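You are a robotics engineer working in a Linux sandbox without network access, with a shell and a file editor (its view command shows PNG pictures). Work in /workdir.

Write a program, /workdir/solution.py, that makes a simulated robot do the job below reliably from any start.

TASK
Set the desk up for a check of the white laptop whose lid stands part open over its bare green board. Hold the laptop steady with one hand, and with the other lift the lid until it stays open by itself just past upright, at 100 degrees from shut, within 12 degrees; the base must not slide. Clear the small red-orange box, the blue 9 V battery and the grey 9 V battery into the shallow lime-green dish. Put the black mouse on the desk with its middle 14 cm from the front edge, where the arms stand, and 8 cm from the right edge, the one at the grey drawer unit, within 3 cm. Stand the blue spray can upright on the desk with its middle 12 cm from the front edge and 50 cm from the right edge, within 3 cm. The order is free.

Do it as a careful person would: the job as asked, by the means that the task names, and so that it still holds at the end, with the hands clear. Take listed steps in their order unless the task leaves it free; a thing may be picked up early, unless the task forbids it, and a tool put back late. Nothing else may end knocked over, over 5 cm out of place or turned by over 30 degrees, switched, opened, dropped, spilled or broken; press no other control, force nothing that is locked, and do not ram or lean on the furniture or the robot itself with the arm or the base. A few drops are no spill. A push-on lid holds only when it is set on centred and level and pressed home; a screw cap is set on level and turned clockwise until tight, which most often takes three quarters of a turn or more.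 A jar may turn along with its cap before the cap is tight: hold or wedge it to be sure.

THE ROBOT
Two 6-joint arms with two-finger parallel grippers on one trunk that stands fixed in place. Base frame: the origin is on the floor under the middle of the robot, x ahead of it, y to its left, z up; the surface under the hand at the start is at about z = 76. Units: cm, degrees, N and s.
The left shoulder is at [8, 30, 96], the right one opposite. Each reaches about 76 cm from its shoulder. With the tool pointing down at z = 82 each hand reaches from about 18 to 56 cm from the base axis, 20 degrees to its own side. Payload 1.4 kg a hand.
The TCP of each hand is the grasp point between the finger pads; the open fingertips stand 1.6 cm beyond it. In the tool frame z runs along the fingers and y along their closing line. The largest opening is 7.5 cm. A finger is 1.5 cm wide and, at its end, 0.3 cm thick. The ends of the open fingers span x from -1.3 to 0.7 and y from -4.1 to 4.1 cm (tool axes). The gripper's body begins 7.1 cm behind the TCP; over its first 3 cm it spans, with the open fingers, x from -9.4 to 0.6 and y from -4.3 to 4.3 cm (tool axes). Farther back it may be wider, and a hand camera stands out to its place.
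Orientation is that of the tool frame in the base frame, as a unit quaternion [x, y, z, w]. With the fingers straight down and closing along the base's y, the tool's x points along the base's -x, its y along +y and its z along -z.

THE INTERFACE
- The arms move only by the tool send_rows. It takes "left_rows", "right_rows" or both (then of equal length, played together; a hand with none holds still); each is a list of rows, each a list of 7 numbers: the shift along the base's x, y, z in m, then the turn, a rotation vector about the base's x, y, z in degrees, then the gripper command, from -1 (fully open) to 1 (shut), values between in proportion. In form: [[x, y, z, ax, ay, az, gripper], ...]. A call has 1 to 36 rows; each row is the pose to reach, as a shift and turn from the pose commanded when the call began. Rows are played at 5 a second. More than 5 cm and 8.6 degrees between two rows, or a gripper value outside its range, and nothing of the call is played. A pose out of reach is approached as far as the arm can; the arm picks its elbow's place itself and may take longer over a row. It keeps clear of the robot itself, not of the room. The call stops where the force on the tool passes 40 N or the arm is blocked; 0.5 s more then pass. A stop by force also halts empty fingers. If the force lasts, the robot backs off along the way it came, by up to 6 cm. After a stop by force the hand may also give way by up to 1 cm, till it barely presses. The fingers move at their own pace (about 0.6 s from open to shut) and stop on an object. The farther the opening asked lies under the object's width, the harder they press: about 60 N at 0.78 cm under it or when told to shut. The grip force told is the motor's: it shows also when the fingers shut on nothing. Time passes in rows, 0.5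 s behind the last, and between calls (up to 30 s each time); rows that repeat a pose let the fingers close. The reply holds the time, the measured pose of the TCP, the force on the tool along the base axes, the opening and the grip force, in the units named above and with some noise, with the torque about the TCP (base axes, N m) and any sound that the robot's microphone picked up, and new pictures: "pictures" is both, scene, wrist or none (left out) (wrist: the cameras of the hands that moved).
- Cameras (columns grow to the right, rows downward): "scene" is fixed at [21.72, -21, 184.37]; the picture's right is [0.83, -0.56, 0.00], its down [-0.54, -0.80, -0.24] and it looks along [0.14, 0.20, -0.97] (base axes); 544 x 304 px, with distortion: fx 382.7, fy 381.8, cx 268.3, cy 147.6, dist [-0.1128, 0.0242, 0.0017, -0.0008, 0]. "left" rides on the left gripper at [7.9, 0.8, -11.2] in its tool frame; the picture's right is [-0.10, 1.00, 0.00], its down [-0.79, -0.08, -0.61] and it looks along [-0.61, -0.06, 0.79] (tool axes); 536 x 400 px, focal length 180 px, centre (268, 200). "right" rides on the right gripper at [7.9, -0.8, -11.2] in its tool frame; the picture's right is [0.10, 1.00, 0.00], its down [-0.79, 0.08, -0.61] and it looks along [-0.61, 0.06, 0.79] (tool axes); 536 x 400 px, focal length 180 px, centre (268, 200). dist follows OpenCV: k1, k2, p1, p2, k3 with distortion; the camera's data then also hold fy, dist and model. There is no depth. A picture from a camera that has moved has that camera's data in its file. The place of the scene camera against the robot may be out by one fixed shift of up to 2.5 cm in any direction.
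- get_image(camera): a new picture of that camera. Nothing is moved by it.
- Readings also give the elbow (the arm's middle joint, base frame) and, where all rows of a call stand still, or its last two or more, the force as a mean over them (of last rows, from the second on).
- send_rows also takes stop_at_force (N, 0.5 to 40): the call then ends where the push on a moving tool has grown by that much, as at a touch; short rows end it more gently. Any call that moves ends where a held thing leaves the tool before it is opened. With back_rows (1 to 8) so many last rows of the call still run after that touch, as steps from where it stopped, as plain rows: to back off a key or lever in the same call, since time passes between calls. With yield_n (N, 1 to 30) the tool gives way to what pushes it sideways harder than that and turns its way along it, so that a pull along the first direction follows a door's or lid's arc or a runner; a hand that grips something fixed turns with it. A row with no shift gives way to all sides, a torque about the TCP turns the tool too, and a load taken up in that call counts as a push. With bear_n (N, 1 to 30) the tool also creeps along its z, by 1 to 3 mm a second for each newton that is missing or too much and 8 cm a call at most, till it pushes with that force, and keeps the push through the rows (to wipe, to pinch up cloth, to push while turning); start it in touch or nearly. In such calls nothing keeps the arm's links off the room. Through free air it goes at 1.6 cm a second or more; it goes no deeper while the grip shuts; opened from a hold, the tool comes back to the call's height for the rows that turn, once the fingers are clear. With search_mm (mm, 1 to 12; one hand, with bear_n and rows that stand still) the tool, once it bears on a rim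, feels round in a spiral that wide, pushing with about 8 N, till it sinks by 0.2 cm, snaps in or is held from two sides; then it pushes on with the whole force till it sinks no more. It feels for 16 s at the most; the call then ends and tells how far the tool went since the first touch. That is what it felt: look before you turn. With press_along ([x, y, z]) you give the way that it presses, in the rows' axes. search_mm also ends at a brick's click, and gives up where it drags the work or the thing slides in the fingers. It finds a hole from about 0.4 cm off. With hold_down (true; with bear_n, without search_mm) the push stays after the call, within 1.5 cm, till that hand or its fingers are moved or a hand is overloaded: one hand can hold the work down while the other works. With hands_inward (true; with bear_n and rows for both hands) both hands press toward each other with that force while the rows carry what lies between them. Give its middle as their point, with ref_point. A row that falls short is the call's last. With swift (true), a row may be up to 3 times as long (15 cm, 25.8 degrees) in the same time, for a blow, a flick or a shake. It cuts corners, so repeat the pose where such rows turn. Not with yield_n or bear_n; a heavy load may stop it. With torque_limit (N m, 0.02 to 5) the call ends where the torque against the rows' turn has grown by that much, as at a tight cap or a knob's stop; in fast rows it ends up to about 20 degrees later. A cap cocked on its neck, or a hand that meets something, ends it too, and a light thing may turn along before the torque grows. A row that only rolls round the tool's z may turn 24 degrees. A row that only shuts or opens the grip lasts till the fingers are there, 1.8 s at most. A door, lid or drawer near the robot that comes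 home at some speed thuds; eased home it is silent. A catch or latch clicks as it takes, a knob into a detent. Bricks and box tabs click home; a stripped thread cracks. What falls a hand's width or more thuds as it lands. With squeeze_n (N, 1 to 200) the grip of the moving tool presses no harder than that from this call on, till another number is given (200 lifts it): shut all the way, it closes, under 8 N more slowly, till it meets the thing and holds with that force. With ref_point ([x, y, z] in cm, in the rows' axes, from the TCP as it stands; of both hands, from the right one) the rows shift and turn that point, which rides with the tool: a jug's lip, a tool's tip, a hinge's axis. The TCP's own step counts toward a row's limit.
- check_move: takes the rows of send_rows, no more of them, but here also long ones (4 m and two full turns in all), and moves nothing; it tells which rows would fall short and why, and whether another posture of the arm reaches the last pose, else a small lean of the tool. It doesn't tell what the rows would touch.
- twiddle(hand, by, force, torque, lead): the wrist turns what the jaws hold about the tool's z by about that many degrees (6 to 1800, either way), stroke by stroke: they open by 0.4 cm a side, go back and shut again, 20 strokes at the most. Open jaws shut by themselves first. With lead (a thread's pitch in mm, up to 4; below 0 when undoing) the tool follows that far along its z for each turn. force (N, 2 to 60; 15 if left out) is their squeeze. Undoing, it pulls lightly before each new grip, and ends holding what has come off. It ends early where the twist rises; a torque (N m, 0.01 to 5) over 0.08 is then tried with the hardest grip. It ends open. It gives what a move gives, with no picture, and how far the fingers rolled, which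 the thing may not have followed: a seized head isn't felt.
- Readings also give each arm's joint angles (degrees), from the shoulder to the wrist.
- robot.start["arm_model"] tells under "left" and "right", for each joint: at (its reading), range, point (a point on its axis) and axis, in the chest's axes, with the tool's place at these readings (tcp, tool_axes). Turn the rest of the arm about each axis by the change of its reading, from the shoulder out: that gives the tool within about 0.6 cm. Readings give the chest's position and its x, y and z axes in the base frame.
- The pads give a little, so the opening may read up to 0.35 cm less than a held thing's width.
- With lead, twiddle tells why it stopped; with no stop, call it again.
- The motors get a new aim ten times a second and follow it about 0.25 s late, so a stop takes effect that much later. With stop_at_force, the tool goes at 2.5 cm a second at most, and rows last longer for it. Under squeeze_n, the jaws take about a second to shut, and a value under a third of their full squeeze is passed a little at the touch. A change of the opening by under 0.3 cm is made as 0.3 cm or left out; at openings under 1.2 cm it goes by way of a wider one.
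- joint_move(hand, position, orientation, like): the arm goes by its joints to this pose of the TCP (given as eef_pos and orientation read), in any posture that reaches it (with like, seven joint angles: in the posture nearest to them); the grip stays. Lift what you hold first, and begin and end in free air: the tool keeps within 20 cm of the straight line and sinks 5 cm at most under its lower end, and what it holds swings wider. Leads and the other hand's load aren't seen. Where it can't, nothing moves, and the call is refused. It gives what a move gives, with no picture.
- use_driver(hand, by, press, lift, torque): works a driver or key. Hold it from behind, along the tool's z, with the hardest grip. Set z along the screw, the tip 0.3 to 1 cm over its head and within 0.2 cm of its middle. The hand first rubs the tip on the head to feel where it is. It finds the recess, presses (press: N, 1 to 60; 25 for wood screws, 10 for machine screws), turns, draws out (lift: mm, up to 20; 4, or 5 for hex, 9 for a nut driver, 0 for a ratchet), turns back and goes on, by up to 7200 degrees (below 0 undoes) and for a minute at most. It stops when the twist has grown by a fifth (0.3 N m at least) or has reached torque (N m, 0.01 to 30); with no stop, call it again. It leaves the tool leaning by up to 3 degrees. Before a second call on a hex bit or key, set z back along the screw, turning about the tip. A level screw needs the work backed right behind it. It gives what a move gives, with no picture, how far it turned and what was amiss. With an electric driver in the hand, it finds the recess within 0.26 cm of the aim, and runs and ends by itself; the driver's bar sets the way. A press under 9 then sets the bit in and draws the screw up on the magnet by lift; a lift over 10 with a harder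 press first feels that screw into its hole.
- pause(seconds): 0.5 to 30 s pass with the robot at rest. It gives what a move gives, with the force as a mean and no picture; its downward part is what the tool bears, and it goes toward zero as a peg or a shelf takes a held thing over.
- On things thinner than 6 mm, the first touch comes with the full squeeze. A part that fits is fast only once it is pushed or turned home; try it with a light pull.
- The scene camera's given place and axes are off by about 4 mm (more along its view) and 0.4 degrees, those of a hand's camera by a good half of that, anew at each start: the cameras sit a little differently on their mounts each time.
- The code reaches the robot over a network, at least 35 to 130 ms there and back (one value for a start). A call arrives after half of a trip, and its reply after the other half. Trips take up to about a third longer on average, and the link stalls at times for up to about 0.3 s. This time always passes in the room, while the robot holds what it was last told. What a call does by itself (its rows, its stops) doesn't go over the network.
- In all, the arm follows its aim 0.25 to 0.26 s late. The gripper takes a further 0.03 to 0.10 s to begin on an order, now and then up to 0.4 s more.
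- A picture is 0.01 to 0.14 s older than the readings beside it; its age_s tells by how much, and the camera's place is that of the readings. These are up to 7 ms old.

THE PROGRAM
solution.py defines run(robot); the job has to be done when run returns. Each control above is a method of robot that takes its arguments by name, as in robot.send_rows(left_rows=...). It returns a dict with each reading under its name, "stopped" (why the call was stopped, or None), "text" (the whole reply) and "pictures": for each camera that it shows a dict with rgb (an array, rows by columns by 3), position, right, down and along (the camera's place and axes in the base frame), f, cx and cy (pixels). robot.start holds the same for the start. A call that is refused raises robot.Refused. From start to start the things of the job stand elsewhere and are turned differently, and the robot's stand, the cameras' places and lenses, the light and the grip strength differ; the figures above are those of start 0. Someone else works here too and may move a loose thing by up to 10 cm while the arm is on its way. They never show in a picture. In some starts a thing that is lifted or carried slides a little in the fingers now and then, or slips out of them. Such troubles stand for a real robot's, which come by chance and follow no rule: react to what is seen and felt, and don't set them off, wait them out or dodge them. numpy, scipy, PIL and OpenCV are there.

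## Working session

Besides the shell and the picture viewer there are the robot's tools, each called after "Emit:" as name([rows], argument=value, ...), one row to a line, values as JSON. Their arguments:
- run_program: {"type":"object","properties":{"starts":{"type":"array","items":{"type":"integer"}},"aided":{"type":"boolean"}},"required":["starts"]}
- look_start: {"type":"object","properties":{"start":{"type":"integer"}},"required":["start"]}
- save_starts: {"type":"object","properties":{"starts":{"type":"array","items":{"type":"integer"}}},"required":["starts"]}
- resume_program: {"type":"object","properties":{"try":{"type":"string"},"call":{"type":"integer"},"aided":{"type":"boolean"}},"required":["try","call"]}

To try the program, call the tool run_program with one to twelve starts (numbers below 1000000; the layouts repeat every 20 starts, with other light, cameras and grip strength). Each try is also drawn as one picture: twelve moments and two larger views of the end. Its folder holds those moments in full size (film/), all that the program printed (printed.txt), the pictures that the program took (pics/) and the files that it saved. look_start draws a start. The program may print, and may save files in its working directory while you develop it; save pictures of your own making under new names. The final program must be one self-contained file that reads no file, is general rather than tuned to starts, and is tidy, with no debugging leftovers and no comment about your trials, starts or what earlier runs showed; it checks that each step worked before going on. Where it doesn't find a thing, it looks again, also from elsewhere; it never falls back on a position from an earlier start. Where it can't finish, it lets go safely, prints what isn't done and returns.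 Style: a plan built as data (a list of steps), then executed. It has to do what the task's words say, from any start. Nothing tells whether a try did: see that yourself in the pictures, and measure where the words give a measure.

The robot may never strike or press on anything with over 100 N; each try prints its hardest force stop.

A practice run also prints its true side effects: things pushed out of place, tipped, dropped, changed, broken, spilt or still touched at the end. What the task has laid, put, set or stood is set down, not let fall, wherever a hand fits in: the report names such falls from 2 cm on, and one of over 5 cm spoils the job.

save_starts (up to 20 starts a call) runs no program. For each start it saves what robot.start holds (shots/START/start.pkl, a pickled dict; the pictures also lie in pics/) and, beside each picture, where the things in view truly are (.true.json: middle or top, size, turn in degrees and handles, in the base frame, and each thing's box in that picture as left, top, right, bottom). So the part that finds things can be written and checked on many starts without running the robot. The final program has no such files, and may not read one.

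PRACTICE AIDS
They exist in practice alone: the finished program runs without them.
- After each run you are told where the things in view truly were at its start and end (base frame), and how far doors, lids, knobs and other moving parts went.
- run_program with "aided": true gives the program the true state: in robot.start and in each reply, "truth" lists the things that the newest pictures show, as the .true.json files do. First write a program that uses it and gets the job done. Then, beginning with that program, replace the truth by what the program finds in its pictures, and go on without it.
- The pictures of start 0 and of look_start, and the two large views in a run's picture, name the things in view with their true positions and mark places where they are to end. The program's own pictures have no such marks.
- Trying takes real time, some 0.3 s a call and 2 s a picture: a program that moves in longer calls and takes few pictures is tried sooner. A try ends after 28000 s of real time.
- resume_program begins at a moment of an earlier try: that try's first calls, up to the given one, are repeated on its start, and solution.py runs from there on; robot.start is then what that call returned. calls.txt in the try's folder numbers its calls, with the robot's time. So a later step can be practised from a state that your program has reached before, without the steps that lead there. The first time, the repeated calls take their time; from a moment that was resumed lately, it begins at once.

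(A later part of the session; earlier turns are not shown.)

```bash
cd /workdir; cat dev/p4b*.py dev/p4c*.py
```

```text
# ---------------------------------------------------------------- finding things in pictures

# For each thing: the colour of all of it, the colour that tells it from others, and the least
# share of its outline that the telling colour fills.
COLOURS = {LAPTOP: ("cool", "board", 0.03), DISH: ("lime", "lime", 0.5), CAN: ("cool", "violet", 0.08),
           MOUSE: ("cool", "black", 0.4), BOX: ("red", "red", 0.18),
           BLUE_CELL: ("cool", "blue", 0.12), GREY_CELL: ("cool", "grey", 0.3)}
VIVID = ("red", "lime", "blue", "violet")
CONVINCING = 0.35
NEIGHBOURS = np.array(list(product((0, -1, 1), (0, -1, 1), (0,), (0, -1, 1))))


def find_desk(views):
    """The desk's front and right edges are where its wood ends."""
    points = DESK_MAP[DESK_MAP[..., 0] < 48]
    points = points + np.random.default_rng(0).uniform(-0.5, 0.5, points.shape) * [MAP_STEP, MAP_STEP, 0]
    wood = 0
    for view in views:
        # Only a camera in front of the trunk sees past it, down to the desk's edge.
        past_trunk = (points[:, 0] < 18.5) & (view.position[0] > 19)
        weight = np.where(past_trunk, 1, view.sample(~view.hidden, points))
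        wood = wood + weight * view.sample(2 * view.colours["top"] - 1, points)
    step, best = np.repeat([1, -1], 10), (0, None)
    for yaw in np.arange(-10, 10.1, 0.5):
        places = points @ turn("Z", yaw)[:, :2] / MAP_STEP
        corner, strength = [], 0
        for axis, (low, high) in enumerate(((12.5, 40), (-41, -12))):
            bins = np.arange(low / MAP_STEP - 10, high / MAP_STEP + 10)
            edges = np.convolve(np.histogram(places[:, axis], bins, weights=wood)[0], step, "valid")
            corner.append(low + edges.argmax() * MAP_STEP)
            strength += edges.max()
        if strength > best[0]:
            best = strength, Desk(turn("Z", yaw) @ [*corner, DESK_Z], yaw)
    return best[1]


class Finder:
    """Fits the outline of one thing to several views at once."""

    def __init__(self, name, views, desk, others):
        self.name, self.views, self.desk, self.others = name, views, desk, others
        body, mark, self.least_mark = COLOURS[name]
        self.marks, self.row_sums = [], []
        for view in views:
            covered = view.hidden | view.outline(
                [hull for other in others if other.name != DISH for hull in other.hulls()], 1)
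            plain = view.plain & ~covered
            marked = view.colours[mark] * (~covered if mark in VIVID else plain)
            over_dish = ~grown(~view.outline([dish.hulls()[0] for dish in others if dish.name == DISH]), 3)
            coloured = np.maximum(view.colours[body], view.colours["not dish"] * over_dish)
            layers = np.dstack([np.where(plain, coloured, marked), np.where(plain, 1, marked),
                                marked, np.ones_like(marked)])
            self.marks.append(marked)
            self.row_sums.append(np.float32(np.pad(layers.cumsum(1), ((0, 0), (1, 0), (0, 0)))))

    def put(self, place, axes):
        held = any(in_dish(np.r_[place[:2], DESK_Z], dish) for dish in self.others if dish.name == DISH)
        return resting(self.name, *place[:2], axes, DESK_Z + DISH_FLOOR * held)

    def sums(self, thing, margin, changes=np.zeros((1, 4))):
        """For each view: how much of the thing's grown outline is its colour, is judged, is marked
        and is in the picture, with the thing moved by each (x, y, z, yaw)."""
        hull = HULLS[self.name]
        middle = (hull.min(0) + hull.max(0)) / 2
        hull = middle + (hull - middle) * np.maximum(1 + 2 * margin / np.ptp(hull, axis=0), 0)
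        if self.name == LAPTOP:
            hull[:, 0] = np.minimum(hull[:, 0], 2.0)  # Only the front of the base shows clearly.
        hulls = ((thing.at(hull) - thing.middle) @ turn("Z", changes[:, 3]).transpose(0, 2, 1)
                 + (thing.middle + changes[:, :3])[:, None])
        weights = [np.linalg.norm(thing.middle - view.position) / view.focal[0] for view in self.views]
        return np.array([weight * view.cover(sums, hulls)
                         for weight, view, sums in zip(weights, self.views, self.row_sums)])

    def scores(self, thing, changes):
        """High where the thing's colour reaches its outline and stops there."""
        whole, wider = (self.sums(thing, margin, changes).sum(0) for margin in (0.0, 0.8))
        scores = 2 * whole[0] - whole[1] - (wider - whole)[0] - np.linalg.norm(changes[:, :3], axis=1)
        if self.name == LAPTOP:
            core = self.sums(thing, -2.5, changes).sum(0)
            scores -= 0.8 * (2 * core[0] - core[1])
        return scores

    def rate(self, thing):
        """The share of the thing seen in the best view, and how well the views bear it out."""
        whole, wider = (self.sums(thing, margin)[..., 0] for margin in (0.0, 1.0))
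        framed = [view.sample(np.ones_like(view.light), thing.hulls()[0]).mean() for view in self.views]
        seen = (framed * whole[:, 1] / (whole[:, 3] + 0.5)).max()
        body, judged, marked, _ = whole.sum(0) + 1e-3
        ring = (wider - whole).sum(0) + 1e-3
        apart = (ring[1] - ring[0]) / (ring[1] + 0.3 * (ring[3] - ring[1]))
        return seen, (ramp(body / judged, 0.3, 0.92) * ramp(apart, 0, 0.6)
                      * ramp(marked / judged, 0.5 * self.least_mark, 1.5 * self.least_mark))

    def refine(self, thing, spread, yaws):
        """The best score and place of the thing near where it is, resting as it does."""
        offsets = np.linspace(-spread, spread, 5)
        changes = np.array(list(product(offsets, offsets, [0], yaws)))
        best = changes[self.scores(thing, changes).argmax()]
        step = np.array([spread / 3, spread / 3, 0, 10.0 * (len(yaws) > 1)])
        for _ in range(30):
            scores = self.scores(thing, best + NEIGHBOURS * step)
            best = best + NEIGHBOURS[scores.argmax()] * step
            step = step * (0.5 if scores.argmax() == 0 else 1)
            if step[0] < 0.03:
                break
        return scores.max(), self.put(thing.middle[:2] + best[:2], turn("Z", best[3]) @ thing.axes)

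    def best_shift(self, thing, shifts):
        """That of the shifts by which the thing fits the views best."""
        return shifts[self.scores(thing, np.c_[shifts, np.zeros(len(shifts))]).argmax()]

    def fit_near(self, place, spread):
        """The best fit near a place, in any way that the thing can rest."""
        fits = []
        for k, rest in enumerate(RESTS[self.name]):
            yaws = np.arange(-90, 90, 22.5)
            if self.name == LAPTOP:
                yaws = np.arange(-40, 41, 10)
            elif self.name == CAN:
                yaws = np.arange(0, 360, 22.5) if k else [0]
            score, thing = self.refine(self.put(place, rest), spread, yaws)
            fits.append((score - 0.15 * abs(score) * (k > 0), thing))
        return max(fits, key=lambda fit: fit[0])[1]

    def search(self, last_seen=None):
        """The most convincing fit on the free part of the desk, or None."""
        size = np.ptp(HULLS[self.name], axis=0)
        points = DESK_MAP[::2, ::2]
        heat = sum(view.sample(marked, points + [0, 0, size[2] * share])
                   for view, marked in zip(self.views, self.marks) for share in (0.25, 0.6))
        heat = cv2.GaussianBlur(heat, (0, 0), min(size[0] / 2, 6))
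        from_front, from_right = np.moveaxis(self.desk.measure(points), -1, 0)
        heat *= (from_front > 0) & (from_front < 44) & (from_right > 0) & (from_right < 80)
        best, best_rating = None, CONVINCING
        for _ in range(4):
            place = points[np.unravel_index(heat.argmax(), heat.shape)]
            heat[np.linalg.norm(points - place, axis=-1) < 2 + size[1] / 2] = 0
            thing = self.fit_near(place, 0.6 + size[0] / 4)
            seen, rating = self.rate(thing)
            rating *= ramp(seen, 0.1, 0.6) * (self.desk.measure(thing.middle).min() > 0)
            if last_seen is not None and np.linalg.norm(thing.middle - last_seen) > 14:
                rating *= 0.7
            if rating > best_rating:
                best, best_rating = thing, rating
            if rating > 0.85:
                break
        return best

    def track(self, known, exactly):
        """Where a known thing is now; None if it is gone from its place and not found."""
        seen, rating = self.rate(known)
        if seen < (0.25 if exactly else 0.6) or (rating > CONVINCING and not exactly):
            return known
        thing = self.fit_near(known.middle, 1.2)
        if self.rate(thing)[1] > CONVINCING:
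            return thing if exactly else known
        return self.search(known.middle) if len(self.views) > 1 else None


def in_dish(point, dish, margin=0.0):
    local = (point - dish.position) @ dish.axes
    return bool(np.all(np.abs(local[..., :2]) < np.array(DISH_SIZE[:2]) / 2 - margin))


def with_straw(can, views, known):
    """The can turned about its axis so that its straw lies along the thin red line seen."""
    spins = np.arange(0, 360, 3.0)
    line = np.linspace([2.5, 0, STRAW.centre[2]], [9.8, 0, STRAW.centre[2]], 16)
    points = can.at(line @ turn("Z", spins).transpose(0, 2, 1))
    scores = np.where(points[:, -1, 2] < DESK_Z, -1.0, 0.0)
    if known:
        scores += 0.15 * ramp(turn("Z", spins)[:, :, 0] @ can.axes.T @ known.axes[:, 0], 0.97, 1)
    for view in views:
        ridge = cv2.morphologyEx(-view.greenness, cv2.MORPH_TOPHAT, np.ones((7, 7)))
        ridge = ramp(ridge, 0.02, 0.15) * ~view.hidden
        scores += np.max([view.sample(ridge, points + 0.3 * shift).mean(1)
                          for shift in np.vstack([np.zeros(3), np.eye(3), -np.eye(3)])], 0) ** 2
    return replace(can, axes=can.axes @ turn("Z", spins[scores.argmax()]))


def lid_angle(laptop, views):
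    """The angle at which the lid's white rim lies over white pixels that end at its edge."""
    angles = np.arange(20, 131, 1.0)
    half = BASE_WIDTH / 2

    def rim(inset):
        end, side = inset - LID_LENGTH, half - inset
        points = np.vstack([np.linspace([end, -12, 0], [end, 12, 0], 24)]
                           + [np.linspace([-7, y, 0], [-16.5, y, 0], 10) for y in (-side, side)])
        return laptop.at(HINGE + (points + [0, 0, LID_THICKNESS / 2]) @ turn("Y", angles).transpose(0, 2, 1))

    scores = 0
    for view in views:
        white = view.colours["white"] * ~view.hidden
        other = (1 - view.colours["white"]) * ~view.hidden
        beside = np.maximum(view.sample(other, rim(-1.0)), view.sample(other, rim(3.0)))
        scores = scores + (view.sample(white, rim(0.7)) * beside).mean(1)
    scores = np.convolve(scores, [1, 2, 3, 2, 1], "same") / 9
    return angles[scores.argmax()]


# ---------------------------------------------------------------- keeping track of the desk

class Eyes:
    """Knows where the desk, the things on it and the hands truly are."""

    def __init__(self, robot, arms):
        self.robot, self.arms = robot, arms
        self.desk, self.things, self.missing = None, {}, set(COLOURS)
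        self.scene_shift = np.zeros(3)
        self.grain = np.zeros(DESK_MAP.shape[:2], np.float32)

    def picture(self, camera):
        return View(self.robot.get_image(camera=camera)["pictures"][camera])

    def prepared(self, view):
        """The view with the robot masked out and the colours judged."""
        view.hide(np.vstack([arm.balls() for arm in self.arms]), TRUNK)
        view.judge_colours()
        return view

    def scene_view(self, picture=None):
        view = (picture or self.picture("scene")).moved(np.r_[self.scene_shift, 0, 0, 0], 0)
        grain, shown = self.prepared(view).grain(0.3)
        self.grain = np.where(shown, grain, self.grain)
        return view

    def hand_view(self, arm, picture=None):
        """A view from the hand, which also tells how far the arm's readings are out."""
        position, axes = arm.frame()
        tilt = Rotation.from_matrix(axes @ arm.read_axes.T).as_rotvec(degrees=True)
        view = picture or self.picture(arm.side)
        view = view.moved(np.r_[position - arm.read_position, tilt], arm.read_position)
        change = align(view, self.grain, position, np.array([2, 2, 1, 5, 5, 5]))
        if change is not None:
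            view = view.moved(change, position)
            arm.calibrate(position + change[:3], Rotation.from_rotvec(change[3:], degrees=True).as_matrix() @ axes)
        return self.prepared(view)

    def mark_plain(self, view):
        """Notes where the view has nothing but wood behind the things."""
        cover = [zone.vertices() for zone in (*self.desk.furniture(), self.desk.mat())]
        view.plain = view.outline([self.desk.top().vertices()]) & ~view.outline(cover, 1)
        return view

    def all_views(self):
        scene, hands = self.picture("scene"), [self.picture(arm.side) for arm in self.arms]
        if self.desk is None:
            # The scene camera is out by as much as both hands seem to be out alike.
            self.scene_view(scene)
            for arm, picture in zip(self.arms, hands):
                self.hand_view(arm, picture)
            self.scene_shift = np.mean([arm.read_position - arm.frame()[0] for arm in self.arms], 0) * [1, 1, 0]
            self.grain[:] = 0
            for arm in self.arms:
                arm.calibrate(arm.frame()[0] + self.scene_shift, arm.frame()[1])
        views = [self.scene_view(scene)] + [self.hand_view(*pair) for pair in zip(self.arms, hands)]
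        self.desk = self.desk or find_desk(views)
        return views

    def update(self, views, wanted):
        """Measures the wanted things anew and checks the others; returns those not found."""
        loads = [solid.vertices() for arm in self.arms if arm.held for solid in arm.load().solids()]
        for view in views:
            self.mark_plain(view).hidden |= view.outline(loads, 4)
        missing = set()
        for name in COLOURS:
            known = self.things.get(name)
            if known is None and name not in wanted:
                continue
            finder = Finder(name, views, self.desk, self.others(name))
            thing = finder.track(known, name in wanted) if known else finder.search()
            if thing is None:
                missing.add(name)
                continue
            if name == CAN and thing is not known:
                thing = with_straw(thing, views, known)
            if name == LAPTOP and thing is not known:
                thing.lid = lid_angle(thing, views)
            self.things[name] = thing
        return missing

    def load_shift(self, arm, view, shifts):
        """By which of the shifts the load lies off from where it is thought to be."""
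        finder = Finder(arm.held.name, [self.mark_plain(view)], self.desk, self.others(arm.held.name))
        return finder.best_shift(arm.load(), shifts)

    def measure_grip(self, arm):
        """Measures where a thing that still stands on the desk sits between the fingers."""
        view = self.hand_view(arm)
        along = np.cross(arm.frame()[1][:, 1], [0, 0, 1])
        arm.shift_load(self.load_shift(arm, view, np.outer(np.linspace(-1, 1, 41), along)))

    def glance(self, arm, wanted=()):
        """A close look from the hand, helped by the scene camera if something has moved.

        Returns the names of the things that have moved, on the desk or in the fingers.
        """
        view, before, moved = self.hand_view(arm), dict(self.things), set()
        if arm.held:
            slide = self.load_shift(arm, view, np.outer(np.linspace(-3.6, 1.6, 53), [0, 0, 1]))
            if abs(slide[2]) > 0.6:
                arm.shift_load(slide)
                moved.add(arm.held.name)
        missing = self.update([view], wanted)
        if missing:
            missing = self.update([view, self.scene_view()], missing)
        for name in missing & set(wanted):
            raise Trouble(f"the {name} is no longer where it was")
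        return moved | {name for name, thing in before.items()
                        if np.linalg.norm(self.things[name].middle - thing.middle) > 1.5}

    def others(self, name):
        return [thing for thing in self.things.values() if thing.name != name]

    def solids(self, without=None):
        return [solid for thing in self.others(without) for solid in thing.solids()] + self.desk.furniture()

    def ground(self, points):
        """How far points lie over the bare desk: inside its edges and outside the laptop."""
        margins = self.desk.measure(points).min(-1)
        if LAPTOP in self.things:
            base = self.things[LAPTOP].solids()[0]
            margins = np.minimum(margins, base.distance(points * [1, 1, 0] + [0, 0, base.centre[2]]))
        return margins
```

```bash
cd /workdir; cat dev/p5*.py dev/p6*.py
```

```text
# ---------------------------------------------------------------- finding room for the arms

MIN_SLACK = 4.0


def trace(waypoints, step, turn_step=5.5):
    """Poses along straight lines through the waypoints, without the first one."""
    poses = []
    for a, b in zip(waypoints, waypoints[1:]):
        count = int(np.ceil(max(np.linalg.norm((b - a)[:3]) / step,
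                                np.abs((b - a)[3:]).sum() / turn_step, 1)))
        poses.append(a + (b - a) * np.arange(1, count + 1)[:, None] / count)
    return np.vstack(poses)


def unwound(arm, poses):
    """The same poses, with the yaw counted the way that the wrist can turn."""
    poses = np.array(poses, float)
    azimuth = arm.linkage.azimuth(poses[..., :3], tool_axes(poses))
    poses[..., 3] = azimuth + wrap(poses[..., 3] - azimuth)
    return poses


def scattered_poses(ends, count=500):
    """Poses straight above the two ends, and others strewn between and round them."""
    random = np.random.default_rng(0)
    mix = random.uniform(0, 1, (count, 2)).repeat(3, axis=1)
    spread = random.uniform(0.2, 1, (count, 1)) * [11, 11, 0, 40, 12, 0]
    poses = ends[0] + (ends[1] - ends[0]) * mix + random.normal(0, 1, (count, 6)) * spread
    poses = raised(poses, random.choice([0, 0, 0, 0.7, 1.4, 3, 6, 10, 14], count))
    return np.vstack([raised(end, np.array([0.7, 1.4, 3, 6, 10])) for end in ends] + [poses])


def cheapest_way(nodes, climb_cost, passable):
    """The nodes that lead from the first to the second, trying only the steps that matter."""
    steps = nodes[:, None] - nodes
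    lengths = np.linalg.norm(steps[..., :3], axis=-1) + np.abs(steps[..., 3:]).sum(-1) / 12
    climbs = np.maximum(nodes[:, 2] - nodes[:2, 2].max(), 0)
    costs = (2 + lengths ** 1.15) * (1 + climb_cost * np.maximum.outer(climbs, climbs))
    passed = set()
    for _ in range(1500):
        before = dijkstra(costs, indices=1, return_predecessors=True)[1]
        if before[0] < 0:
            break
        way = [0]
        while way[-1] != 1:
            way.append(before[way[-1]])
        for a, b in zip(way, way[1:]):
            if (a, b) not in passed and not passable(nodes[a], nodes[b]):
                costs[a, b] = costs[b, a] = np.inf
                break
            passed.add((a, b))
        else:
            return nodes[way[1:]]
    return None


class Room:
    """Tells how freely an arm moves among the given solids and beside the other arm."""

    def __init__(self, arm, other, solids):
        self.arm = arm
        self.solids = solids
        self.other = other.balls()[2 * len(FINGER)::2]
        foot = cylinder(5.5, (-10, 5)).carried(arm.linkage.base, np.eye(3))
        self.robot = TRUNK + [foot]

    def slack(self, poses):
        return self.arm.linkage.slack(self.arm.joints(poses))

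    def gaps(self, poses, balls):
        """The smallest distance to anything, for each pose; only the fingers may near the desk top."""
        readings = self.arm.as_read(poses)
        hand = placed_balls(balls, poses[:, :3], tool_axes(poses))
        links = self.arm.linkage.balls(self.arm.linkage.joints(*readings))
        coarse = np.concatenate([hand[:, ::4], links], 1)
        apart = (np.linalg.norm(coarse[:, :, None, :3] - self.other[:, :3], axis=-1)
                 - coarse[:, :, None, 3] - self.other[:, 3]).min((1, 2))
        bulk = hand[:, 2 * len(FINGER):]
        # The robot keeps clear of its own body by its readings, however far these are out.
        as_read = gaps(placed_balls(balls, *readings), self.robot) - 0.2
        return np.minimum.reduce([gaps(hand, self.solids + self.robot), gaps(links, self.solids), as_read,
                                  apart - 2, (bulk[..., 2] - bulk[..., 3]).min(1) - DESK_Z])

    def route(self, goal, balls, wanted, ground=None):
        """Waypoints to the goal that keep the wanted distance from everything, or as much as can be.

        With a ground, which tells how far points lie inside it, the way stays low and over it.
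        """
        ends = unwound(self.arm, [self.arm.pose(), goal])
        end_gaps, least_slack = self.gaps(ends, balls), min(MIN_SLACK, *self.slack(ends)) - 1.5
        least_ground = ground and min(2.5, *ground(ends[:, :3])) - 0.3

        def free(poses, distance):
            from_ends = np.linalg.norm((poses[:, None] - ends) * [1, 1, 1, 0.1, 0.1, 0.1], axis=-1)
            needed = np.minimum(distance, (end_gaps - 0.2 + 0.15 * from_ends).min(1))
            fine = (self.gaps(poses, balls) >= needed) & (self.slack(poses) >= least_slack)
            return fine & (ground(poses[:, :3]) >= least_ground) if ground else fine

        if free(trace(ends, 1.5), wanted).all():
            return ends[1:]
        for distance in (wanted, 0.5 * wanted):
            nodes = scattered_poses(ends)
            nodes = np.vstack([ends, nodes[free(nodes, distance)][:250]])
            way = cheapest_way(nodes, 0.6 if ground else 0.02,
                               lambda a, b: free(trace([a, b], 1.5), distance).all())
            if way is not None:
                return way
        raise Trouble(f"there is no free way for the {self.arm.side} hand")


# ---------------------------------------------------------------- driving the arms

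class Drive:
    """Sends true tool poses to the robot as rows, and keeps the arms' readings."""

    def __init__(self, robot):
        self.robot = robot
        self.arms = {side: Arm(side, robot.start) for side in ("left", "right")}

    def other(self, arm):
        return self.arms["right" if arm.side == "left" else "left"]

    def send(self, arm, aims, **options):
        """Takes the joints' aims on from the first row, which is where they are now."""
        positions, axes = arm.linkage.tool(aims)
        turns = Rotation.from_matrix(axes[1:] @ axes[0].T).as_rotvec(degrees=True)
        grip = np.full(len(turns), np.clip(1 - 2 * arm.jaws / FULL_OPENING, -1, 1))
        rows = np.c_[(positions[1:] - positions[0]) / 100, turns, grip].tolist()
        try:
            reply = self.robot.send_rows(**{arm.side + "_rows": rows}, **options)
        except self.robot.Refused as refusal:
            raise Trouble(f"a move was refused: {refusal}") from refusal
        for each in self.arms.values():
            each.read(reply)
        if arm.held and not arm.holds():
            raise Trouble(f"the {arm.held.name} has slipped out of the fingers")
        return reply["stopped"]

    def follow(self, arm, waypoints, step):
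        """Moves through the waypoints; returns why it stopped short, or None."""
        poses = trace(unwound(arm, [arm.pose(), *waypoints]), step)
        poses = np.vstack([poses, poses[-1]])
        for part in np.array_split(poses, np.ceil(len(poses) / 36)):
            joints, drags = np.vstack([arm.joints(), arm.joints(part)]), [arm.drag]
            for change in np.diff(joints, axis=0):
                drags.append(np.clip(drags[-1] + 3 * change, -JOINT_DRAG, JOINT_DRAG))
            stopped = self.send(arm, joints + drags)
            arm.drag = np.clip(joints[-1] + drags[-1] - arm.joints()[0], -JOINT_DRAG, JOINT_DRAG)
            if stopped:
                return stopped
        return None

    def move(self, arm, waypoints, step=3.0, within=None):
        """Moves through free air, and makes up for the soft joints where it has to be exact."""
        for _ in range(4):
            stopped = self.follow(arm, waypoints, step)
            if stopped:
                raise Trouble(stopped)
            waypoints = waypoints[-1:]
            miss = np.linalg.norm((arm.pose() - waypoints[0])[:3] * [1, 1, 0.6])
            if miss < (within or 1.5):
                return
        if miss > 1.5:
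            raise Trouble(f"the {arm.side} hand stays {miss:.1f} cm short of its aim")

    def lower(self, arm, pose):
        """Goes slowly down to a pose; returns how far above it the hand stays."""
        for _ in range(2):
            stopped = self.follow(arm, [pose], 0.7)
            miss = arm.pose()[:3] - pose[:3]
            if stopped or miss[2] > 1.0 or np.linalg.norm(miss) < 0.3:
                break
        return miss[2]

    def set_jaws(self, arm, opening, rows=4, **options):
        arm.jaws = opening
        self.send(arm, arm.joints().repeat(rows + 1, axis=0), **options)

    @contextmanager
    def pressing(self, arm, point, force):
        """Keeps a point of the tool pressed with a force on what it touches."""
        joints, touch = arm.joints(), arm.read_position
        lead = arm.linkage.wind_up(joints, point, force)
        if self.send(arm, joints + np.outer(np.r_[np.linspace(0, 1, 9), 1], lead)):
            raise Trouble("the press was stopped")
        pressed = arm.read_position
        try:
            if np.linalg.norm(pressed - touch) > 1.5:
                raise Trouble("the pressing hand finds no firm support")
            yield
        finally:
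            for share in (1, 0.75, 0.5, 0.25):
                if self.send(arm, joints + np.outer(share - np.linspace(0, 0.25, 3), lead)):
                    break
                if arm.read_position[2] > pressed[2] + 0.7:
                    break


# ---------------------------------------------------------------- choosing grips and places

PITCHES = np.arange(-40, 41, 10.0)
SPINS = turn("Z", np.arange(0, 360, 15.0))
PINCH_POINT = np.array([-0.3, 0.0, 0.4])
FINGER_ROOM = (3.4, 2.2)
TRAVEL_Z = 91.5


@dataclass
class Grip:
    """A tool pose round a thing, and the pose above it where the open fingers are clear of it."""
    arm: Arm
    pose: np.ndarray
    above: np.ndarray
    opening: float
    merit: float
    width: float = 0.0


def closing_ways(thing):
    """For each width at which a thing can be pinched squarely, the yaws of the tool that do it."""
    body = thing.solids()[0]
    if thing.name == CAN and thing.upright:
        return [(body.size[0], np.arange(0, 360, 15))]
    across = zip(body.axes.T, body.size)
    if thing.name == CAN:
        across = [(np.cross(body.axes[:, 2], [0, 0, 1]), body.size[0])]
    return [(size, np.degrees(np.arctan2(axis[1], axis[0])) + [-90, 90])
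            for axis, size in across if abs(axis[2]) < 0.5 and size < 5]


def grip_points(thing):
    """Where a thing may be pinched, the best place first."""
    floor, top = thing.heights()
    foot = np.r_[thing.middle[:2], floor]
    if thing.name == MOUSE:
        return foot + np.outer([0, -0.6, 0.6, -1.2, 1.2], thing.axes[:, 1])
    if thing.name == CAN and not thing.upright:
        return foot + [0, 0, 2.3] + np.outer([1.5, 3, 0], thing.axes[:, 2])
    heights = [6.5, 7.7] if top - floor > 6 else [2.7, 3.9] if top - floor > 4.7 else [0]
    return foot + np.outer(heights, [0, 0, 1])


def carry_height(name):
    """Things are carried as low as they can be; the small ones have to clear the dish's rim."""
    return 1.6 if name in (MOUSE, CAN) else 3.6


def finger_depths(poses):
    """How far the fingers reach below the TCP."""
    return -(tool_axes(poses)[:, 2] @ FINGER[:, :3].T - FINGER[:, 3]).min(1)


def clear_above(poses, thing):
    """The poses raised till the fingers are above the thing."""
    return raised(poses, thing.hulls()[0][:, 2].max() + 0.9 + finger_depths(poses) - poses[:, 2])


def along_columns(poses, above, measure):
    """The least of a measure on each straight way between a pose and the one above it."""
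    columns = np.linspace(poses, above, 4, axis=1)
    return measure(columns.reshape(-1, 6)).reshape(-1, 4).min(1)


def worth(values, least, enough):
    """More is better up to a point; less than the least is no good at all."""
    return np.where(values < least, -np.inf, np.minimum(values, enough))


def reach_merits(room, poses, above):
    """Prefers poses well within reach and in the camera's sight, and the one that the hand is over."""
    change = poses - room.arm.pose()
    angles = np.abs(wrap(change[:, 3:])).sum(1)
    sight_lines = np.linspace(above[:, :3] + tool_axes(above) @ HAND_CAMERA, poses[:, :3], 8)
    return (0.08 * worth(along_columns(poses, above, room.slack), MIN_SLACK, 20) - 0.004 * angles
            - 0.9 * ramp(np.hypot(*change.T[:2]) / 2 + angles / 20, 0.3, 1)
            - 1.2 * ramp(TRUNK[0].distance(sight_lines).min(0), 0.8, -0.4))


def room_merits(room, poses, above, opening):
    """Prefers poses that leave the open hand room on its way down and up."""
    return 2 * worth(along_columns(poses, above, lambda p: room.gaps(p, hand_balls(opening))), 0.3, 1.4)


def finger_merits(thing, poses, above, opening):
    """Prefers poses that leave room between the open hand and the thing itself."""
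    def to_thing(column):
        return gaps(placed_balls(hand_balls(opening), column[:, :3], tool_axes(column)), thing.solids())
    return 1.5 * worth(along_columns(poses, above, to_thing), 0.5, 1.6)


def openings(width):
    return sorted({min(width + spare, FULL_OPENING) for spare in FINGER_ROOM})


def possible_grips(room, thing):
    """All ways for the room's arm to take the thing."""
    floor, points, grips = thing.heights()[0], grip_points(thing), []
    ways = closing_ways(thing)
    for width, yaws in ways:
        poses = np.array([(*point, yaw, pitch, 0) for point, yaw, pitch in product(points, yaws, PITCHES)])
        merits = (-0.7 * np.linalg.norm(poses[:, :3] - points[0], axis=1)
                  - 0.03 * np.abs(poses[:, 4] - 5) - 0.3 * (width - min(way[0] for way in ways)))
        poses[:, :2] -= (tool_axes(poses) @ PINCH_POINT)[:, :2]
        poses[:, 2] = np.maximum(poses[:, 2], floor + 0.3 + finger_depths(poses))
        above = clear_above(poses, thing)
        merits += reach_merits(room, poses, above)
        poses, above, merits = (part[merits > -np.inf] for part in (poses, above, merits))
        if len(poses):
            totals = np.array([merits + room_merits(room, poses, above, opening)
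                               + finger_merits(thing, poses, above, opening) for opening in openings(width)])
            grips += [Grip(room.arm, poses[k], above[k], openings(width)[best], totals[best, k], width)
                      for k, best in enumerate(totals.argmax(0)) if totals[best, k] > -np.inf]
    return grips


def set_down_axes(thing):
    """The can is stood up; anything else is set down as it stood."""
    return np.eye(3) if thing.name == CAN else levelled(thing.axes)


def best_release(room, held, width, rest, spots, merits):
    """The best way to set a held thing down, resting as given, on one of the spots; or None."""
    thing = resting(held.name, 0, 0, rest, 0)
    axes = thing.axes @ held.axes.T
    position = thing.position - axes @ held.position
    upon = tool_pose(position, axes)[None]
    over = clear_above(upon, thing)
    poses = (tool_pose(SPINS @ position, SPINS @ axes) + np.c_[spots, 0 * spots][:, None]).reshape(-1, 6)
    above = raised(poses, max(over[0, 2] - upon[0, 2], carry_height(held.name)))
    apart = gaps(placed_balls(held.balls(), poses[:, :3], tool_axes(poses)), room.solids + room.robot)
    merits = merits.repeat(len(SPINS)) + reach_merits(room, poses, above) + 2 * worth(apart, 0.5, 1.2)
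    chosen = np.argsort(-merits)[:min(250, (merits > -np.inf).sum())]
    if not len(chosen):
        return None
    poses, above = poses[chosen], above[chosen]
    totals = np.array([merits[chosen] + room_merits(room, poses, above, opening)
                       + finger_merits(thing, upon, over, opening) for opening in openings(width)])
    best, k = np.unravel_index(totals.argmax(), totals.shape)
    if totals[best, k] == -np.inf:
        return None
    return Grip(room.arm, poses[k], above[k], openings(width)[best], totals[best, k], width)


def overhead(room, pose):
    """The pose taken up to travel height, and drawn in as far as it needs to be."""
    inward = -heading(room.arm.linkage.azimuth(pose[:3], tool_axes(pose)))
    backs = np.arange(0, 17, 2.0)
    poses = raised(pose, max(TRAVEL_Z - pose[2], 0)) + np.outer(backs, np.r_[inward, 0, 0, 0])
    merits = (np.minimum(room.slack(poses), MIN_SLACK + 2) - 0.05 * backs
              + np.minimum(room.gaps(poses, hand_balls(FULL_OPENING)), 1.0))
    return poses[merits.argmax()]


# Points on the shut fingers, in the tool frame, and on the laptop's front rim, in its frame.
HOLDING_TIP, LIFTING_TIP = np.array([-0.2, 0, FINGERTIP]), np.array([-0.9, 0, 1.5])
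HOLD_INSET, HOLD_HEIGHT, LIFT_RADIUS = 1.5, 1.4, 16.3


def holding_pose(room, laptop):
    """A pose whose shut fingers rest just inside the front rim of the base."""
    poses, merits = [], []
    for side, tilt in product((3, 6, 0), (28, 20, 36)):
        point = laptop.at([HOLD_INSET - BASE_DEPTH / 2, side, HOLD_HEIGHT])
        azimuth = room.arm.linkage.azimuth(point, FINGERS_DOWN)
        axes = turn("ZYZ", azimuth, -tilt, 90) @ FINGERS_DOWN
        poses.append(tool_pose(point - axes @ HOLDING_TIP, axes))
        merits.append(-0.1 * abs(side - 3) - 0.04 * abs(tilt - 28))
    poses = np.array(poses)
    merits = (merits + 0.2 * worth(along_columns(poses, raised(poses, 4), room.slack), MIN_SLACK, 10)
              + room_merits(room, poses, raised(poses, 4), 0))
    if merits.max() == -np.inf:
        raise Trouble("there is no room to hold the laptop")
    return poses[merits.argmax()]


def lifting_arc(room, laptop, angle):
    """Poses that put the shut fingers under the lid's edge, raise it to the angle, and draw back."""
    angles = np.r_[laptop.lid, np.linspace(laptop.lid, angle, 12), angle]
    stand_off = np.r_[3.0, np.zeros(12), 5.0]
    arcs, merits = [], []
    for side, slant, pitch in product((-4, -6, -9), (25, 15, 35), (80, 70)):
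        local = np.c_[np.full(14, -LIFT_RADIUS), np.full(14, side), -stand_off]
        points = laptop.at(HINGE + (turn("Y", angles) @ local[..., None])[..., 0])
        pose = np.array([0, 0, 0, laptop.yaw + slant, pitch, 0])
        arcs.append(pose + np.c_[points - tool_axes(pose) @ LIFTING_TIP, np.zeros((14, 3))])
        merits.append(0.2 * worth(room.slack(arcs[-1]).min(), MIN_SLACK, 10)
                      + worth(room.gaps(arcs[-1], hand_balls(0)).min(), 0, 2)
                      - 0.1 * abs(side + 4) - 0.02 * abs(slant - 25) - 0.05 * (80 - pitch))
    if max(merits) == -np.inf:
        raise Trouble("there is no room to lift the lid")
    return arcs[np.argmax(merits)]
```

```bash
cd /workdir; cat dev/p7*.py dev/debug.py
```

```text
# ---------------------------------------------------------------- what the hands can do

# Where the left hand stands to look over the desk; the right hand stands opposite.
VANTAGES = np.array([(31, 35, 100, -58, 30, 0), (33, 22, 100, -25, 15, 0), (38, 19, 98, -85, 10, 0)], float)
MIRROR = {"left": np.ones(6), "right": np.array([1, -1, 1, -1, 1, -1])}
SQUEEZE, HOLD_FORCE = 35, 20
LOOKS, LEG = 8, 4


def alike(pose, other):
    change = pose - other
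    return np.linalg.norm(change[:3]) < 1.2 and np.abs(wrap(change[3:])).sum() < 12


class Hands:
    """The robot's skills. Each one raises Trouble when its checks fail."""

    def __init__(self, robot):
        self.drive = Drive(robot)
        self.arms = list(self.drive.arms.values())
        self.eyes = Eyes(robot, self.arms)
        self.failed_grips = []

    def room(self, arm, without=None):
        return Room(arm, self.drive.other(arm), self.eyes.solids(without))

    def travel(self, arm, goal, within=None):
        """Moves an empty hand round all that is known; slowly, and closer by, to an exact goal."""
        route = self.room(arm).route(goal, hand_balls(max(arm.jaws, arm.opening)), 1.2 if within else 2.5)
        self.drive.move(arm, route, 2.0 if within else 3.0, within)

    def withdraw(self, arm):
        """Takes an empty hand straight up from among the things."""
        pose = arm.pose()
        if pose[2] < TRAVEL_Z - 1.5:
            pose = raised(pose, min(TRAVEL_Z - pose[2], 4))
            self.drive.follow(arm, [pose, overhead(self.room(arm), pose)], 1.5)

    def park(self, arm, vantage=VANTAGES[0]):
        goal, pose = vantage * MIRROR[arm.side], arm.pose()
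        if self.eyes.desk is None:
            self.drive.move(arm, [raised(pose, 5), np.r_[min(pose[0], 34), pose[1], 100, 0, 10, 0], goal])
        elif np.linalg.norm((goal - pose) * [1, 1, 1, 0.3, 0.3, 0.3]) > 4:
            self.withdraw(arm)
            self.travel(arm, goal)

    def survey(self):
        """Measures everything, from further vantages if something is not found."""
        self.eyes.missing = set(COLOURS)
        for vantage in VANTAGES:
            for arm in self.arms:
                self.park(arm, vantage)
            self.eyes.missing &= self.eyes.update(self.eyes.all_views(), self.eyes.missing)
            if not self.eyes.missing:
                break
        for arm in self.arms:
            self.park(arm)

    def choose_grip(self, step, arms, count):
        """The best of the grips with which the step's thing can also be set down as asked."""
        thing, best, best_merit = self.eyes.things[step.name], None, -np.inf
        for arm in arms:
            room, tried = self.room(arm, step.name), 0
            grips = possible_grips(room, thing)
            for grip in grips:
                grip.merit -= 2 * sum(alike(grip.pose, pose) for pose in self.failed_grips)
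            for grip in sorted(grips, key=lambda grip: -grip.merit)[:60]:
                held = thing.seen_from(grip.pose[:3], tool_axes(grip.pose))
                release = best_release(room, held, grip.width, set_down_axes(thing), *step.spots(self.eyes))
                if release and grip.merit + release.merit > best_merit:
                    best, best_merit = grip, grip.merit + release.merit
                tried += release is not None
                if tried == count:
                    break
        if best is None:
            raise Trouble(f"there is no room to take the {step.name} and set it down")
        return best

    def pick(self, step):
        """Shuts a hand on the step's thing; returns the arm that holds it."""
        grip = self.choose_grip(step, self.arms, 3)
        arm = grip.arm
        try:
            arm.jaws = grip.opening
            self.travel(arm, overhead(self.room(arm), grip.above))
            for _ in range(LOOKS):
                self.eyes.glance(arm, [step.name])
                grip = self.choose_grip(step, [arm], 2)
                arm.jaws, ready = grip.opening, alike(arm.pose(), grip.above)
                self.travel(arm, grip.above, within=0.3 if ready else 0.6)
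                if ready:
                    self.close_on(step.name, grip)
                    return arm
            raise Trouble(f"the {step.name} does not stay in sight under the hand")
        except Trouble:
            self.failed_grips.append(grip.pose)
            raise

    def close_on(self, name, grip):
        arm = grip.arm
        if self.drive.lower(arm, grip.pose) > 0.8:
            raise Trouble(f"the fingers do not get down round the {name}")
        self.drive.set_jaws(arm, 0, rows=6, squeeze_n=SQUEEZE)
        if abs(arm.opening - grip.width) > 0.7:
            found = arm.opening
            self.drive.set_jaws(arm, grip.opening)
            raise Trouble(f"the fingers shut to {found:.1f} cm on the {name}, not {grip.width}")
        arm.take(self.eyes.things.pop(name), grip.width)
        self.eyes.measure_grip(arm)

    def hoist(self, arm):
        """Lifts the load to its carrying height, and again if it slides down in the fingers."""
        for _ in range(4):
            lift = DESK_Z + carry_height(arm.held.name) - arm.load().heights()[0]
            if abs(lift) < 0.6:
                return
            self.drive.move(arm, [raised(arm.pose(), lift)], 1.0, within=0.5)
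            self.eyes.glance(arm)

    def carry(self, arm, goal, watched):
        """Carries the load in short legs, till it is there or a look shows that something has moved."""
        balls = np.vstack([hand_balls(arm.opening), arm.held.balls()])
        route = self.room(arm).route(goal, balls, 1.4, self.eyes.ground)
        poses = trace(unwound(arm, [arm.pose(), *route]), 1.0)
        for leg in np.array_split(poses, np.ceil(len(poses) / LEG)):
            self.drive.move(arm, leg, 1.5)
            moved = self.eyes.glance(arm, watched)
            if moved:
                break
        return moved

    def place(self, arm, find_spots, watched):
        """Carries the held thing low over the desk and sets it down on the best of the spots."""
        name, rest = arm.held.name, set_down_axes(arm.load())
        early_touch, chases = None, 0
        self.hoist(arm)
        for look in range(LOOKS):
            spots, merits = find_spots(self.eyes)
            if early_touch is not None:
                merits = merits - 3 * ramp(np.hypot(*(spots - early_touch).T[:2]), 4, 0)
            release = best_release(self.room(arm), arm.held, arm.held_width, rest, spots, merits)
            if release is None:
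                raise Trouble(f"there is no room to set the {name} down")
            over = raised(release.pose, DESK_Z + carry_height(name) - spots[0, 2])
            if not (look and alike(arm.pose(), over)):
                moved = self.carry(arm, over, watched)
                chases += not moved.isdisjoint(watched)
                if chases > 2:
                    raise Trouble(f"the place for the {name} keeps moving")
                if name in moved:
                    self.hoist(arm)
                continue
            self.drive.move(arm, [over], 1.0, within=0.3)
            doubt = 0.2 + 0.25 * abs(arm.slid)
            if self.drive.lower(arm, raised(release.pose, -doubt)) < 0.8 + doubt or early_touch is not None:
                return self.let_go(arm, release.opening, release.above)
            # Either something lies under it, or it has just slid down in the fingers.
            early_touch = arm.load().middle
            self.hoist(arm)
        raise Trouble(f"the {name} does not get to its place")

    def let_go(self, arm, opening, above):
        self.forget_load(arm)
        self.drive.set_jaws(arm, opening, rows=5)
        self.drive.follow(arm, [above], 0.8)

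    def forget_load(self, arm):
        load, arm.held = arm.load(), None
        floor = DESK_Z + DISH_FLOOR * (DISH in self.eyes.things and in_dish(load.middle, self.eyes.things[DISH]))
        self.eyes.things[load.name] = resting(load.name, *load.middle[:2], levelled(load.axes), floor)

    def free(self, arm):
        """Sets down whatever the hand still holds, on the nearest free spot, and opens the hand."""
        if arm.held and arm.holds():
            load, desk = arm.load(), self.eyes.desk
            spots = np.array([desk.point(*place) for place in product(range(4, 30, 3), range(5, 70, 3))])
            away = np.linalg.norm(spots - load.middle, axis=1)
            nearest = np.argsort(away)[:60]
            attempt(self.place, arm, lambda eyes: (spots[nearest], -0.2 * away[nearest]), [])
        if arm.held and arm.holds():
            attempt(self.drive.follow, arm, [raised(arm.pose(), DESK_Z - arm.load().heights()[0])], 0.6)
        if arm.held:
            self.let_go(arm, min(arm.held_width + 2.4, FULL_OPENING), raised(arm.pose(), 3))

    def open_lid(self, angle):
        holder, lifter = self.arms
        for arm in self.arms:
            self.drive.set_jaws(arm, 0, rows=2, squeeze_n=20)
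        laptop = self.eyes.things[LAPTOP]
        room = self.room(holder, LAPTOP)
        room.solids.append(laptop.solids()[1])
        pose = holding_pose(room, laptop)
        self.travel(holder, overhead(room, pose))
        self.eyes.glance(holder)
        self.travel(holder, raised(pose, 3), within=0.5)
        self.eyes.glance(holder)
        if np.linalg.norm(self.eyes.things[LAPTOP].middle - laptop.middle) > 1:
            raise Trouble("the laptop has been moved")
        self.drive.move(holder, [raised(pose, 1.5)], 0.8, within=0.3)
        if self.drive.lower(holder, raised(pose, -0.3)) > 1.5:
            raise Trouble("the hand does not get down on the laptop's base")
        # The press leans a little toward the front, against the push on the lid.
        with self.drive.pressing(holder, HOLDING_TIP, laptop.axes @ [-0.12, 0, -1] * HOLD_FORCE):
            arc = lifting_arc(self.room(lifter, LAPTOP), laptop, angle)
            clear = arc[0] - np.r_[8 * heading(arc[0, 3]), 0, 0, 0]
            self.travel(lifter, clear)
            try:
                self.drive.move(lifter, arc[:1], 1.5, within=0.4)
                self.drive.move(lifter, arc[1:-1], 0.7, within=1.0)
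            finally:
                self.drive.follow(lifter, [lifter.pose() - np.r_[8 * heading(arc[0, 3]), 0, 0, 0]], 1.5)
        self.drive.follow(holder, [raised(holder.pose(), 3)], 0.8)
        self.park(lifter)


# ---------------------------------------------------------------- the plan

class Move:
    """A step that takes a thing and sets it down on one of its spots."""
    watched = []

    def ease(self, hands):
        try:
            return hands.choose_grip(self, hands.arms, 3).merit
        except Trouble:
            return -np.inf

    def do(self, hands):
        hands.place(hands.pick(self), self.spots, self.watched)


@dataclass
class IntoDish(Move):
    name: str
    watched = [DISH]

    def __str__(self):
        return f"put the {self.name} into the dish"

    def spots(self, eyes):
        local = np.array(list(product(np.linspace(-4.5, 4.5, 13), np.linspace(-2.4, 2.4, 5), [DISH_FLOOR])))
        return eyes.things[DISH].at(local), 0.45 * np.abs(local[:, 0])

    def done(self, eyes):
        return in_dish(eyes.things[self.name].middle, eyes.things[DISH], DISH_WALL)


@dataclass
class OnDesk(Move):
    name: str
    from_front: float
    from_right: float

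    def __str__(self):
        return f"stand the {self.name} {self.from_front} cm from the front and {self.from_right} cm from the right"

    def spots(self, eyes):
        offsets = np.array([reach * heading(angle) for reach in (0.7, 1.4) for angle in range(0, 360, 45)]
                           + [np.zeros(3)])
        return eyes.desk.point(self.from_front, self.from_right) + offsets, -2.5 * np.linalg.norm(offsets, axis=1)

    def done(self, eyes):
        thing = eyes.things[self.name]
        miss = eyes.desk.measure(thing.middle) - [self.from_front, self.from_right]
        return thing.upright and np.linalg.norm(miss) < 2.0


@dataclass
class LidOpen:
    name: str
    angle: float
    watched = []

    def __str__(self):
        return f"hold the {self.name} and lift its lid to {self.angle} degrees"

    def ease(self, hands):
        """The lid waits till nothing else that can be done stands in the hands' way."""
        return -5.0

    def do(self, hands):
        if hands.eyes.things[self.name].lid > self.angle:
            raise Trouble("the lid stands too far back")
        hands.open_lid(self.angle)

    def done(self, eyes):
        return abs(eyes.things[self.name].lid - self.angle) <= 8


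PLAN = [
    IntoDish(BOX),
    IntoDish(BLUE_CELL),
    IntoDish(GREY_CELL),
    OnDesk(MOUSE, from_front=14, from_right=8),
    OnDesk(CAN, from_front=12, from_right=50),
    LidOpen(LAPTOP, angle=100),
]
TRIES, EASY = 6, 4.4


def in_sight(step, eyes):
    return eyes.missing.isdisjoint([step.name, *step.watched])


def next_step(steps, hands):
    """The first step that leaves the hand ample room; failing that, the one that leaves it most."""
    eases = []
    for step in steps:
        eases.append(step.ease(hands))
        if eases[-1] >= EASY:
            break
    return steps[np.argmax(eases)]


def run(robot):
    hands = Hands(robot)
    eyes, tries = hands.eyes, Counter()
    attempt(hands.survey)
    while steps := [step for step in PLAN
                    if tries[step.name] < TRIES and in_sight(step, eyes) and not step.done(eyes)]:
        step = next_step(steps, hands)
        tries[step.name] += 1
        print("Step:", step)
        attempt(step.do, hands)
        for arm in hands.arms:
            attempt(hands.free, arm)
        attempt(hands.survey)
    for step in PLAN:
        print("Done:" if in_sight(step, eyes) and step.done(eyes) else "NOT done:", step)


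# ================================================================ DEBUG HARNESS (not in the final file)
import pickle, time, traceback, copy as _copy
np.set_printoptions(precision=2,suppress=True,linewidth=220)
_NAMES={'small orange box':BOX,'wireless mouse':MOUSE,'green parts dish':DISH,'contact cleaner can':CAN,'opened laptop':LAPTOP}
class Spy:
    def __init__(s,robot): s.r=robot; s.start=robot.start; s.Refused=robot.Refused; s.log=[('start',{},robot.start)]; s.truth=robot.start.get('truth',[]); s.clock=0; s.pic=0
    def __getattr__(s,n):
        def f(**kw):
            r=getattr(s.r,n)(**kw); s.log.append((n,kw,r)); s.clock=r.get('clock',s.clock)
            if r.get('pictures'): s.truth=r.get('truth',[]); s.fresh.extend(s.truth)
            if r.get('stopped'): print('   STOPPED',len(s.log)-1,r['stopped'][:200])
            if n=='send_rows':
                for k in r:
                    if 'sound' in k or 'heard' in k: print('   SOUND',len(s.log)-1,k,r[k])
            return r
        return f
SPY=None; SNAP=[]
def _tag(): return f'[{len(SPY.log)-1:3d} t={SPY.clock:5.1f}]'
def _true(name,near):
    c=[x for x in SPY.fresh if (_NAMES.get(x['name'])==name or (x['name']=='9 V battery' and name in(BLUE_CELL,GREY_CELL))) and 'centre' in x]
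    return min(c[::-1],key=lambda x:np.linalg.norm(np.array(x['centre'])-near).round(1)) if c else None
_update=Eyes.update
def _u(self,views,wanted):
    old=dict(self.things); t0=time.time()
    SNAP.append(dict(call=len(SPY.log)-1,views=[(v.position,v.axes,np.packbits(v.hidden)) for v in views],wanted=list(wanted),things={n:(t.position,t.axes,t.lid) for n,t in old.items()},desk=(self.desk.corner,self.desk.yaw)))
    m=_update(self,views,wanted); o=''
    for n,t in self.things.items():
        if t is not old.get(n):
            o+=f' | {n[:4]} {t.middle[0]:.1f},{t.middle[1]:.1f} {t.yaw:.0f}'+('' if t.upright else ' LY')+(f' lid {t.lid:.0f}' if n==LAPTOP else '')+('' if n in wanted else ' !MOVED')
            x=_true(n,t.middle)
            if x: e=t.middle-x['centre']; o+=f' (e {e[0]:.1f},{e[1]:.1f} {wrap(t.yaw-x["yaw"]-{LAPTOP:90,CAN:180}.get(n,0),360 if n==CAN else 180):.0f})'
    if o or m or not any(a.held for a in self.arms): print(_tag(),'look',len(views),o,'MISSING %s'%m if m else '',f'{time.time()-t0:.1f}s')
    SPY.fresh=[]
    return m
Eyes.update=_u
_align=align
def align(*a):
    c=_align(*a)
    if c is None: print(_tag(),'  ALIGN FAILED')
    elif np.linalg.norm(c[:3])>1.0 or np.linalg.norm(c[3:])>3: print(_tag(),'  align',c)
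    return c
_choose=Hands.choose_grip
def _c(self,*a):
    t0=time.time(); g=_choose(self,*a); print(_tag(),'  grip',g.arm.side,g.pose.round(1),'open',round(g.opening,1),'merit',round(g.merit,1),f'{time.time()-t0:.1f}s'); return g
Hands.choose_grip=_c
_lower=Drive.lower
def _l(self,arm,pose):
    a=arm.pose()-pose; n=len(SPY.log); r=_lower(self,arm,pose); e=arm.pose()-pose; e[3:]=wrap(e[3:])
    print(_tag(),'  lower',arm.side,pose.round(1),'from',a[:2].round(2),'miss',e.round(2),'calls',len(SPY.log)-n,'F',arm.force); return r
Drive.lower=_l
_jaws=Drive.set_jaws
def _j(self,arm,opening,**k):
    r=_jaws(self,arm,opening,**k)
    if PICS and arm.pose()[2]<86: SPY.get_image(camera=arm.side)
    print(_tag(),'  jaws',arm.side,round(opening,1),'->',arm.opening); return r
Drive.set_jaws=_j
_route=Room.route
def _r(self,*a):
    t0=time.time(); r=_route(self,*a)
    if len(r)>1 or time.time()-t0>1: print(_tag(),'  route',self.arm.side,self.arm.pose().round(0),*[p.round(0) for p in r],f'{time.time()-t0:.1f}s')
    return r
Room.route=_r
_send=Drive.send
def _se(self,arm,*a,**k):
    r=_send(self,arm,*a,**k)
    if __import__('sys')._getframe(1).f_code.co_name=='pressing': print(_tag(),'  lean',arm.pose().round(1),arm.force)
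    return r
Drive.send=_se
_allv=Eyes.all_views
def _av(self):
    new=self.desk is None; v=_allv(self)
    if new: print('desk',self.desk,'shift',self.scene_shift,[(a.shift_error,a.wrist_error) for a in self.arms])
    return v
Eyes.all_views=_av
_ls=Eyes.load_shift
def _lsh(self,arm,view,shifts):
    r=_ls(self,arm,view,shifts); load=arm.load(); x=_true(load.name,load.middle)
    LOADS.append(dict(call=len(SPY.log)-1,view=(view.position,view.axes,np.packbits(view.hidden)),load=(load.name,load.position,load.axes),r=r,things={n:(t.position,t.axes,t.lid) for n,t in self.things.items()},desk=(self.desk.corner,self.desk.yaw),true=x and x['centre']))
    e=(load.middle+[0,0,.8*(load.name==CAN)]-x['centre']).round(1) if x else None
    print(_tag(),'  load',load.name[:4],'shift',r.round(2),'model-true',e,'bottom %.1f'%(load.heights()[0]-DESK_Z),'w',arm.opening)
    return r
Eyes.load_shift=_lsh
LOADS=[]
PICS=False
_run=run
def run(robot):
    global SPY
    SPY=Spy(robot); SPY.fresh=[]; t0=time.time()
    try: _run(SPY)
    except Exception: traceback.print_exc(file=__import__('sys').stdout)
    finally:
        print('END',_tag(),f'real {time.time()-t0:.0f}s')
        pickle.dump((SPY.log,SNAP),open('log.pkl','wb')); pickle.dump(LOADS,open('loads.pkl','wb'))
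_run2=run
def run(robot):
    import builtins,sys,io
    out=sys.stdout; buf=io.StringIO(); sys.stdout=buf
    try: _run2(robot)
    finally:
        sys.stdout=out; t=buf.getvalue(); open('debug.txt','w').write(t)
        print('\n'.join(l[:150] for l in t.split('\n') if l.startswith(('Trouble','NOT','END','Trace','  File')) or 'Error' in l))
```

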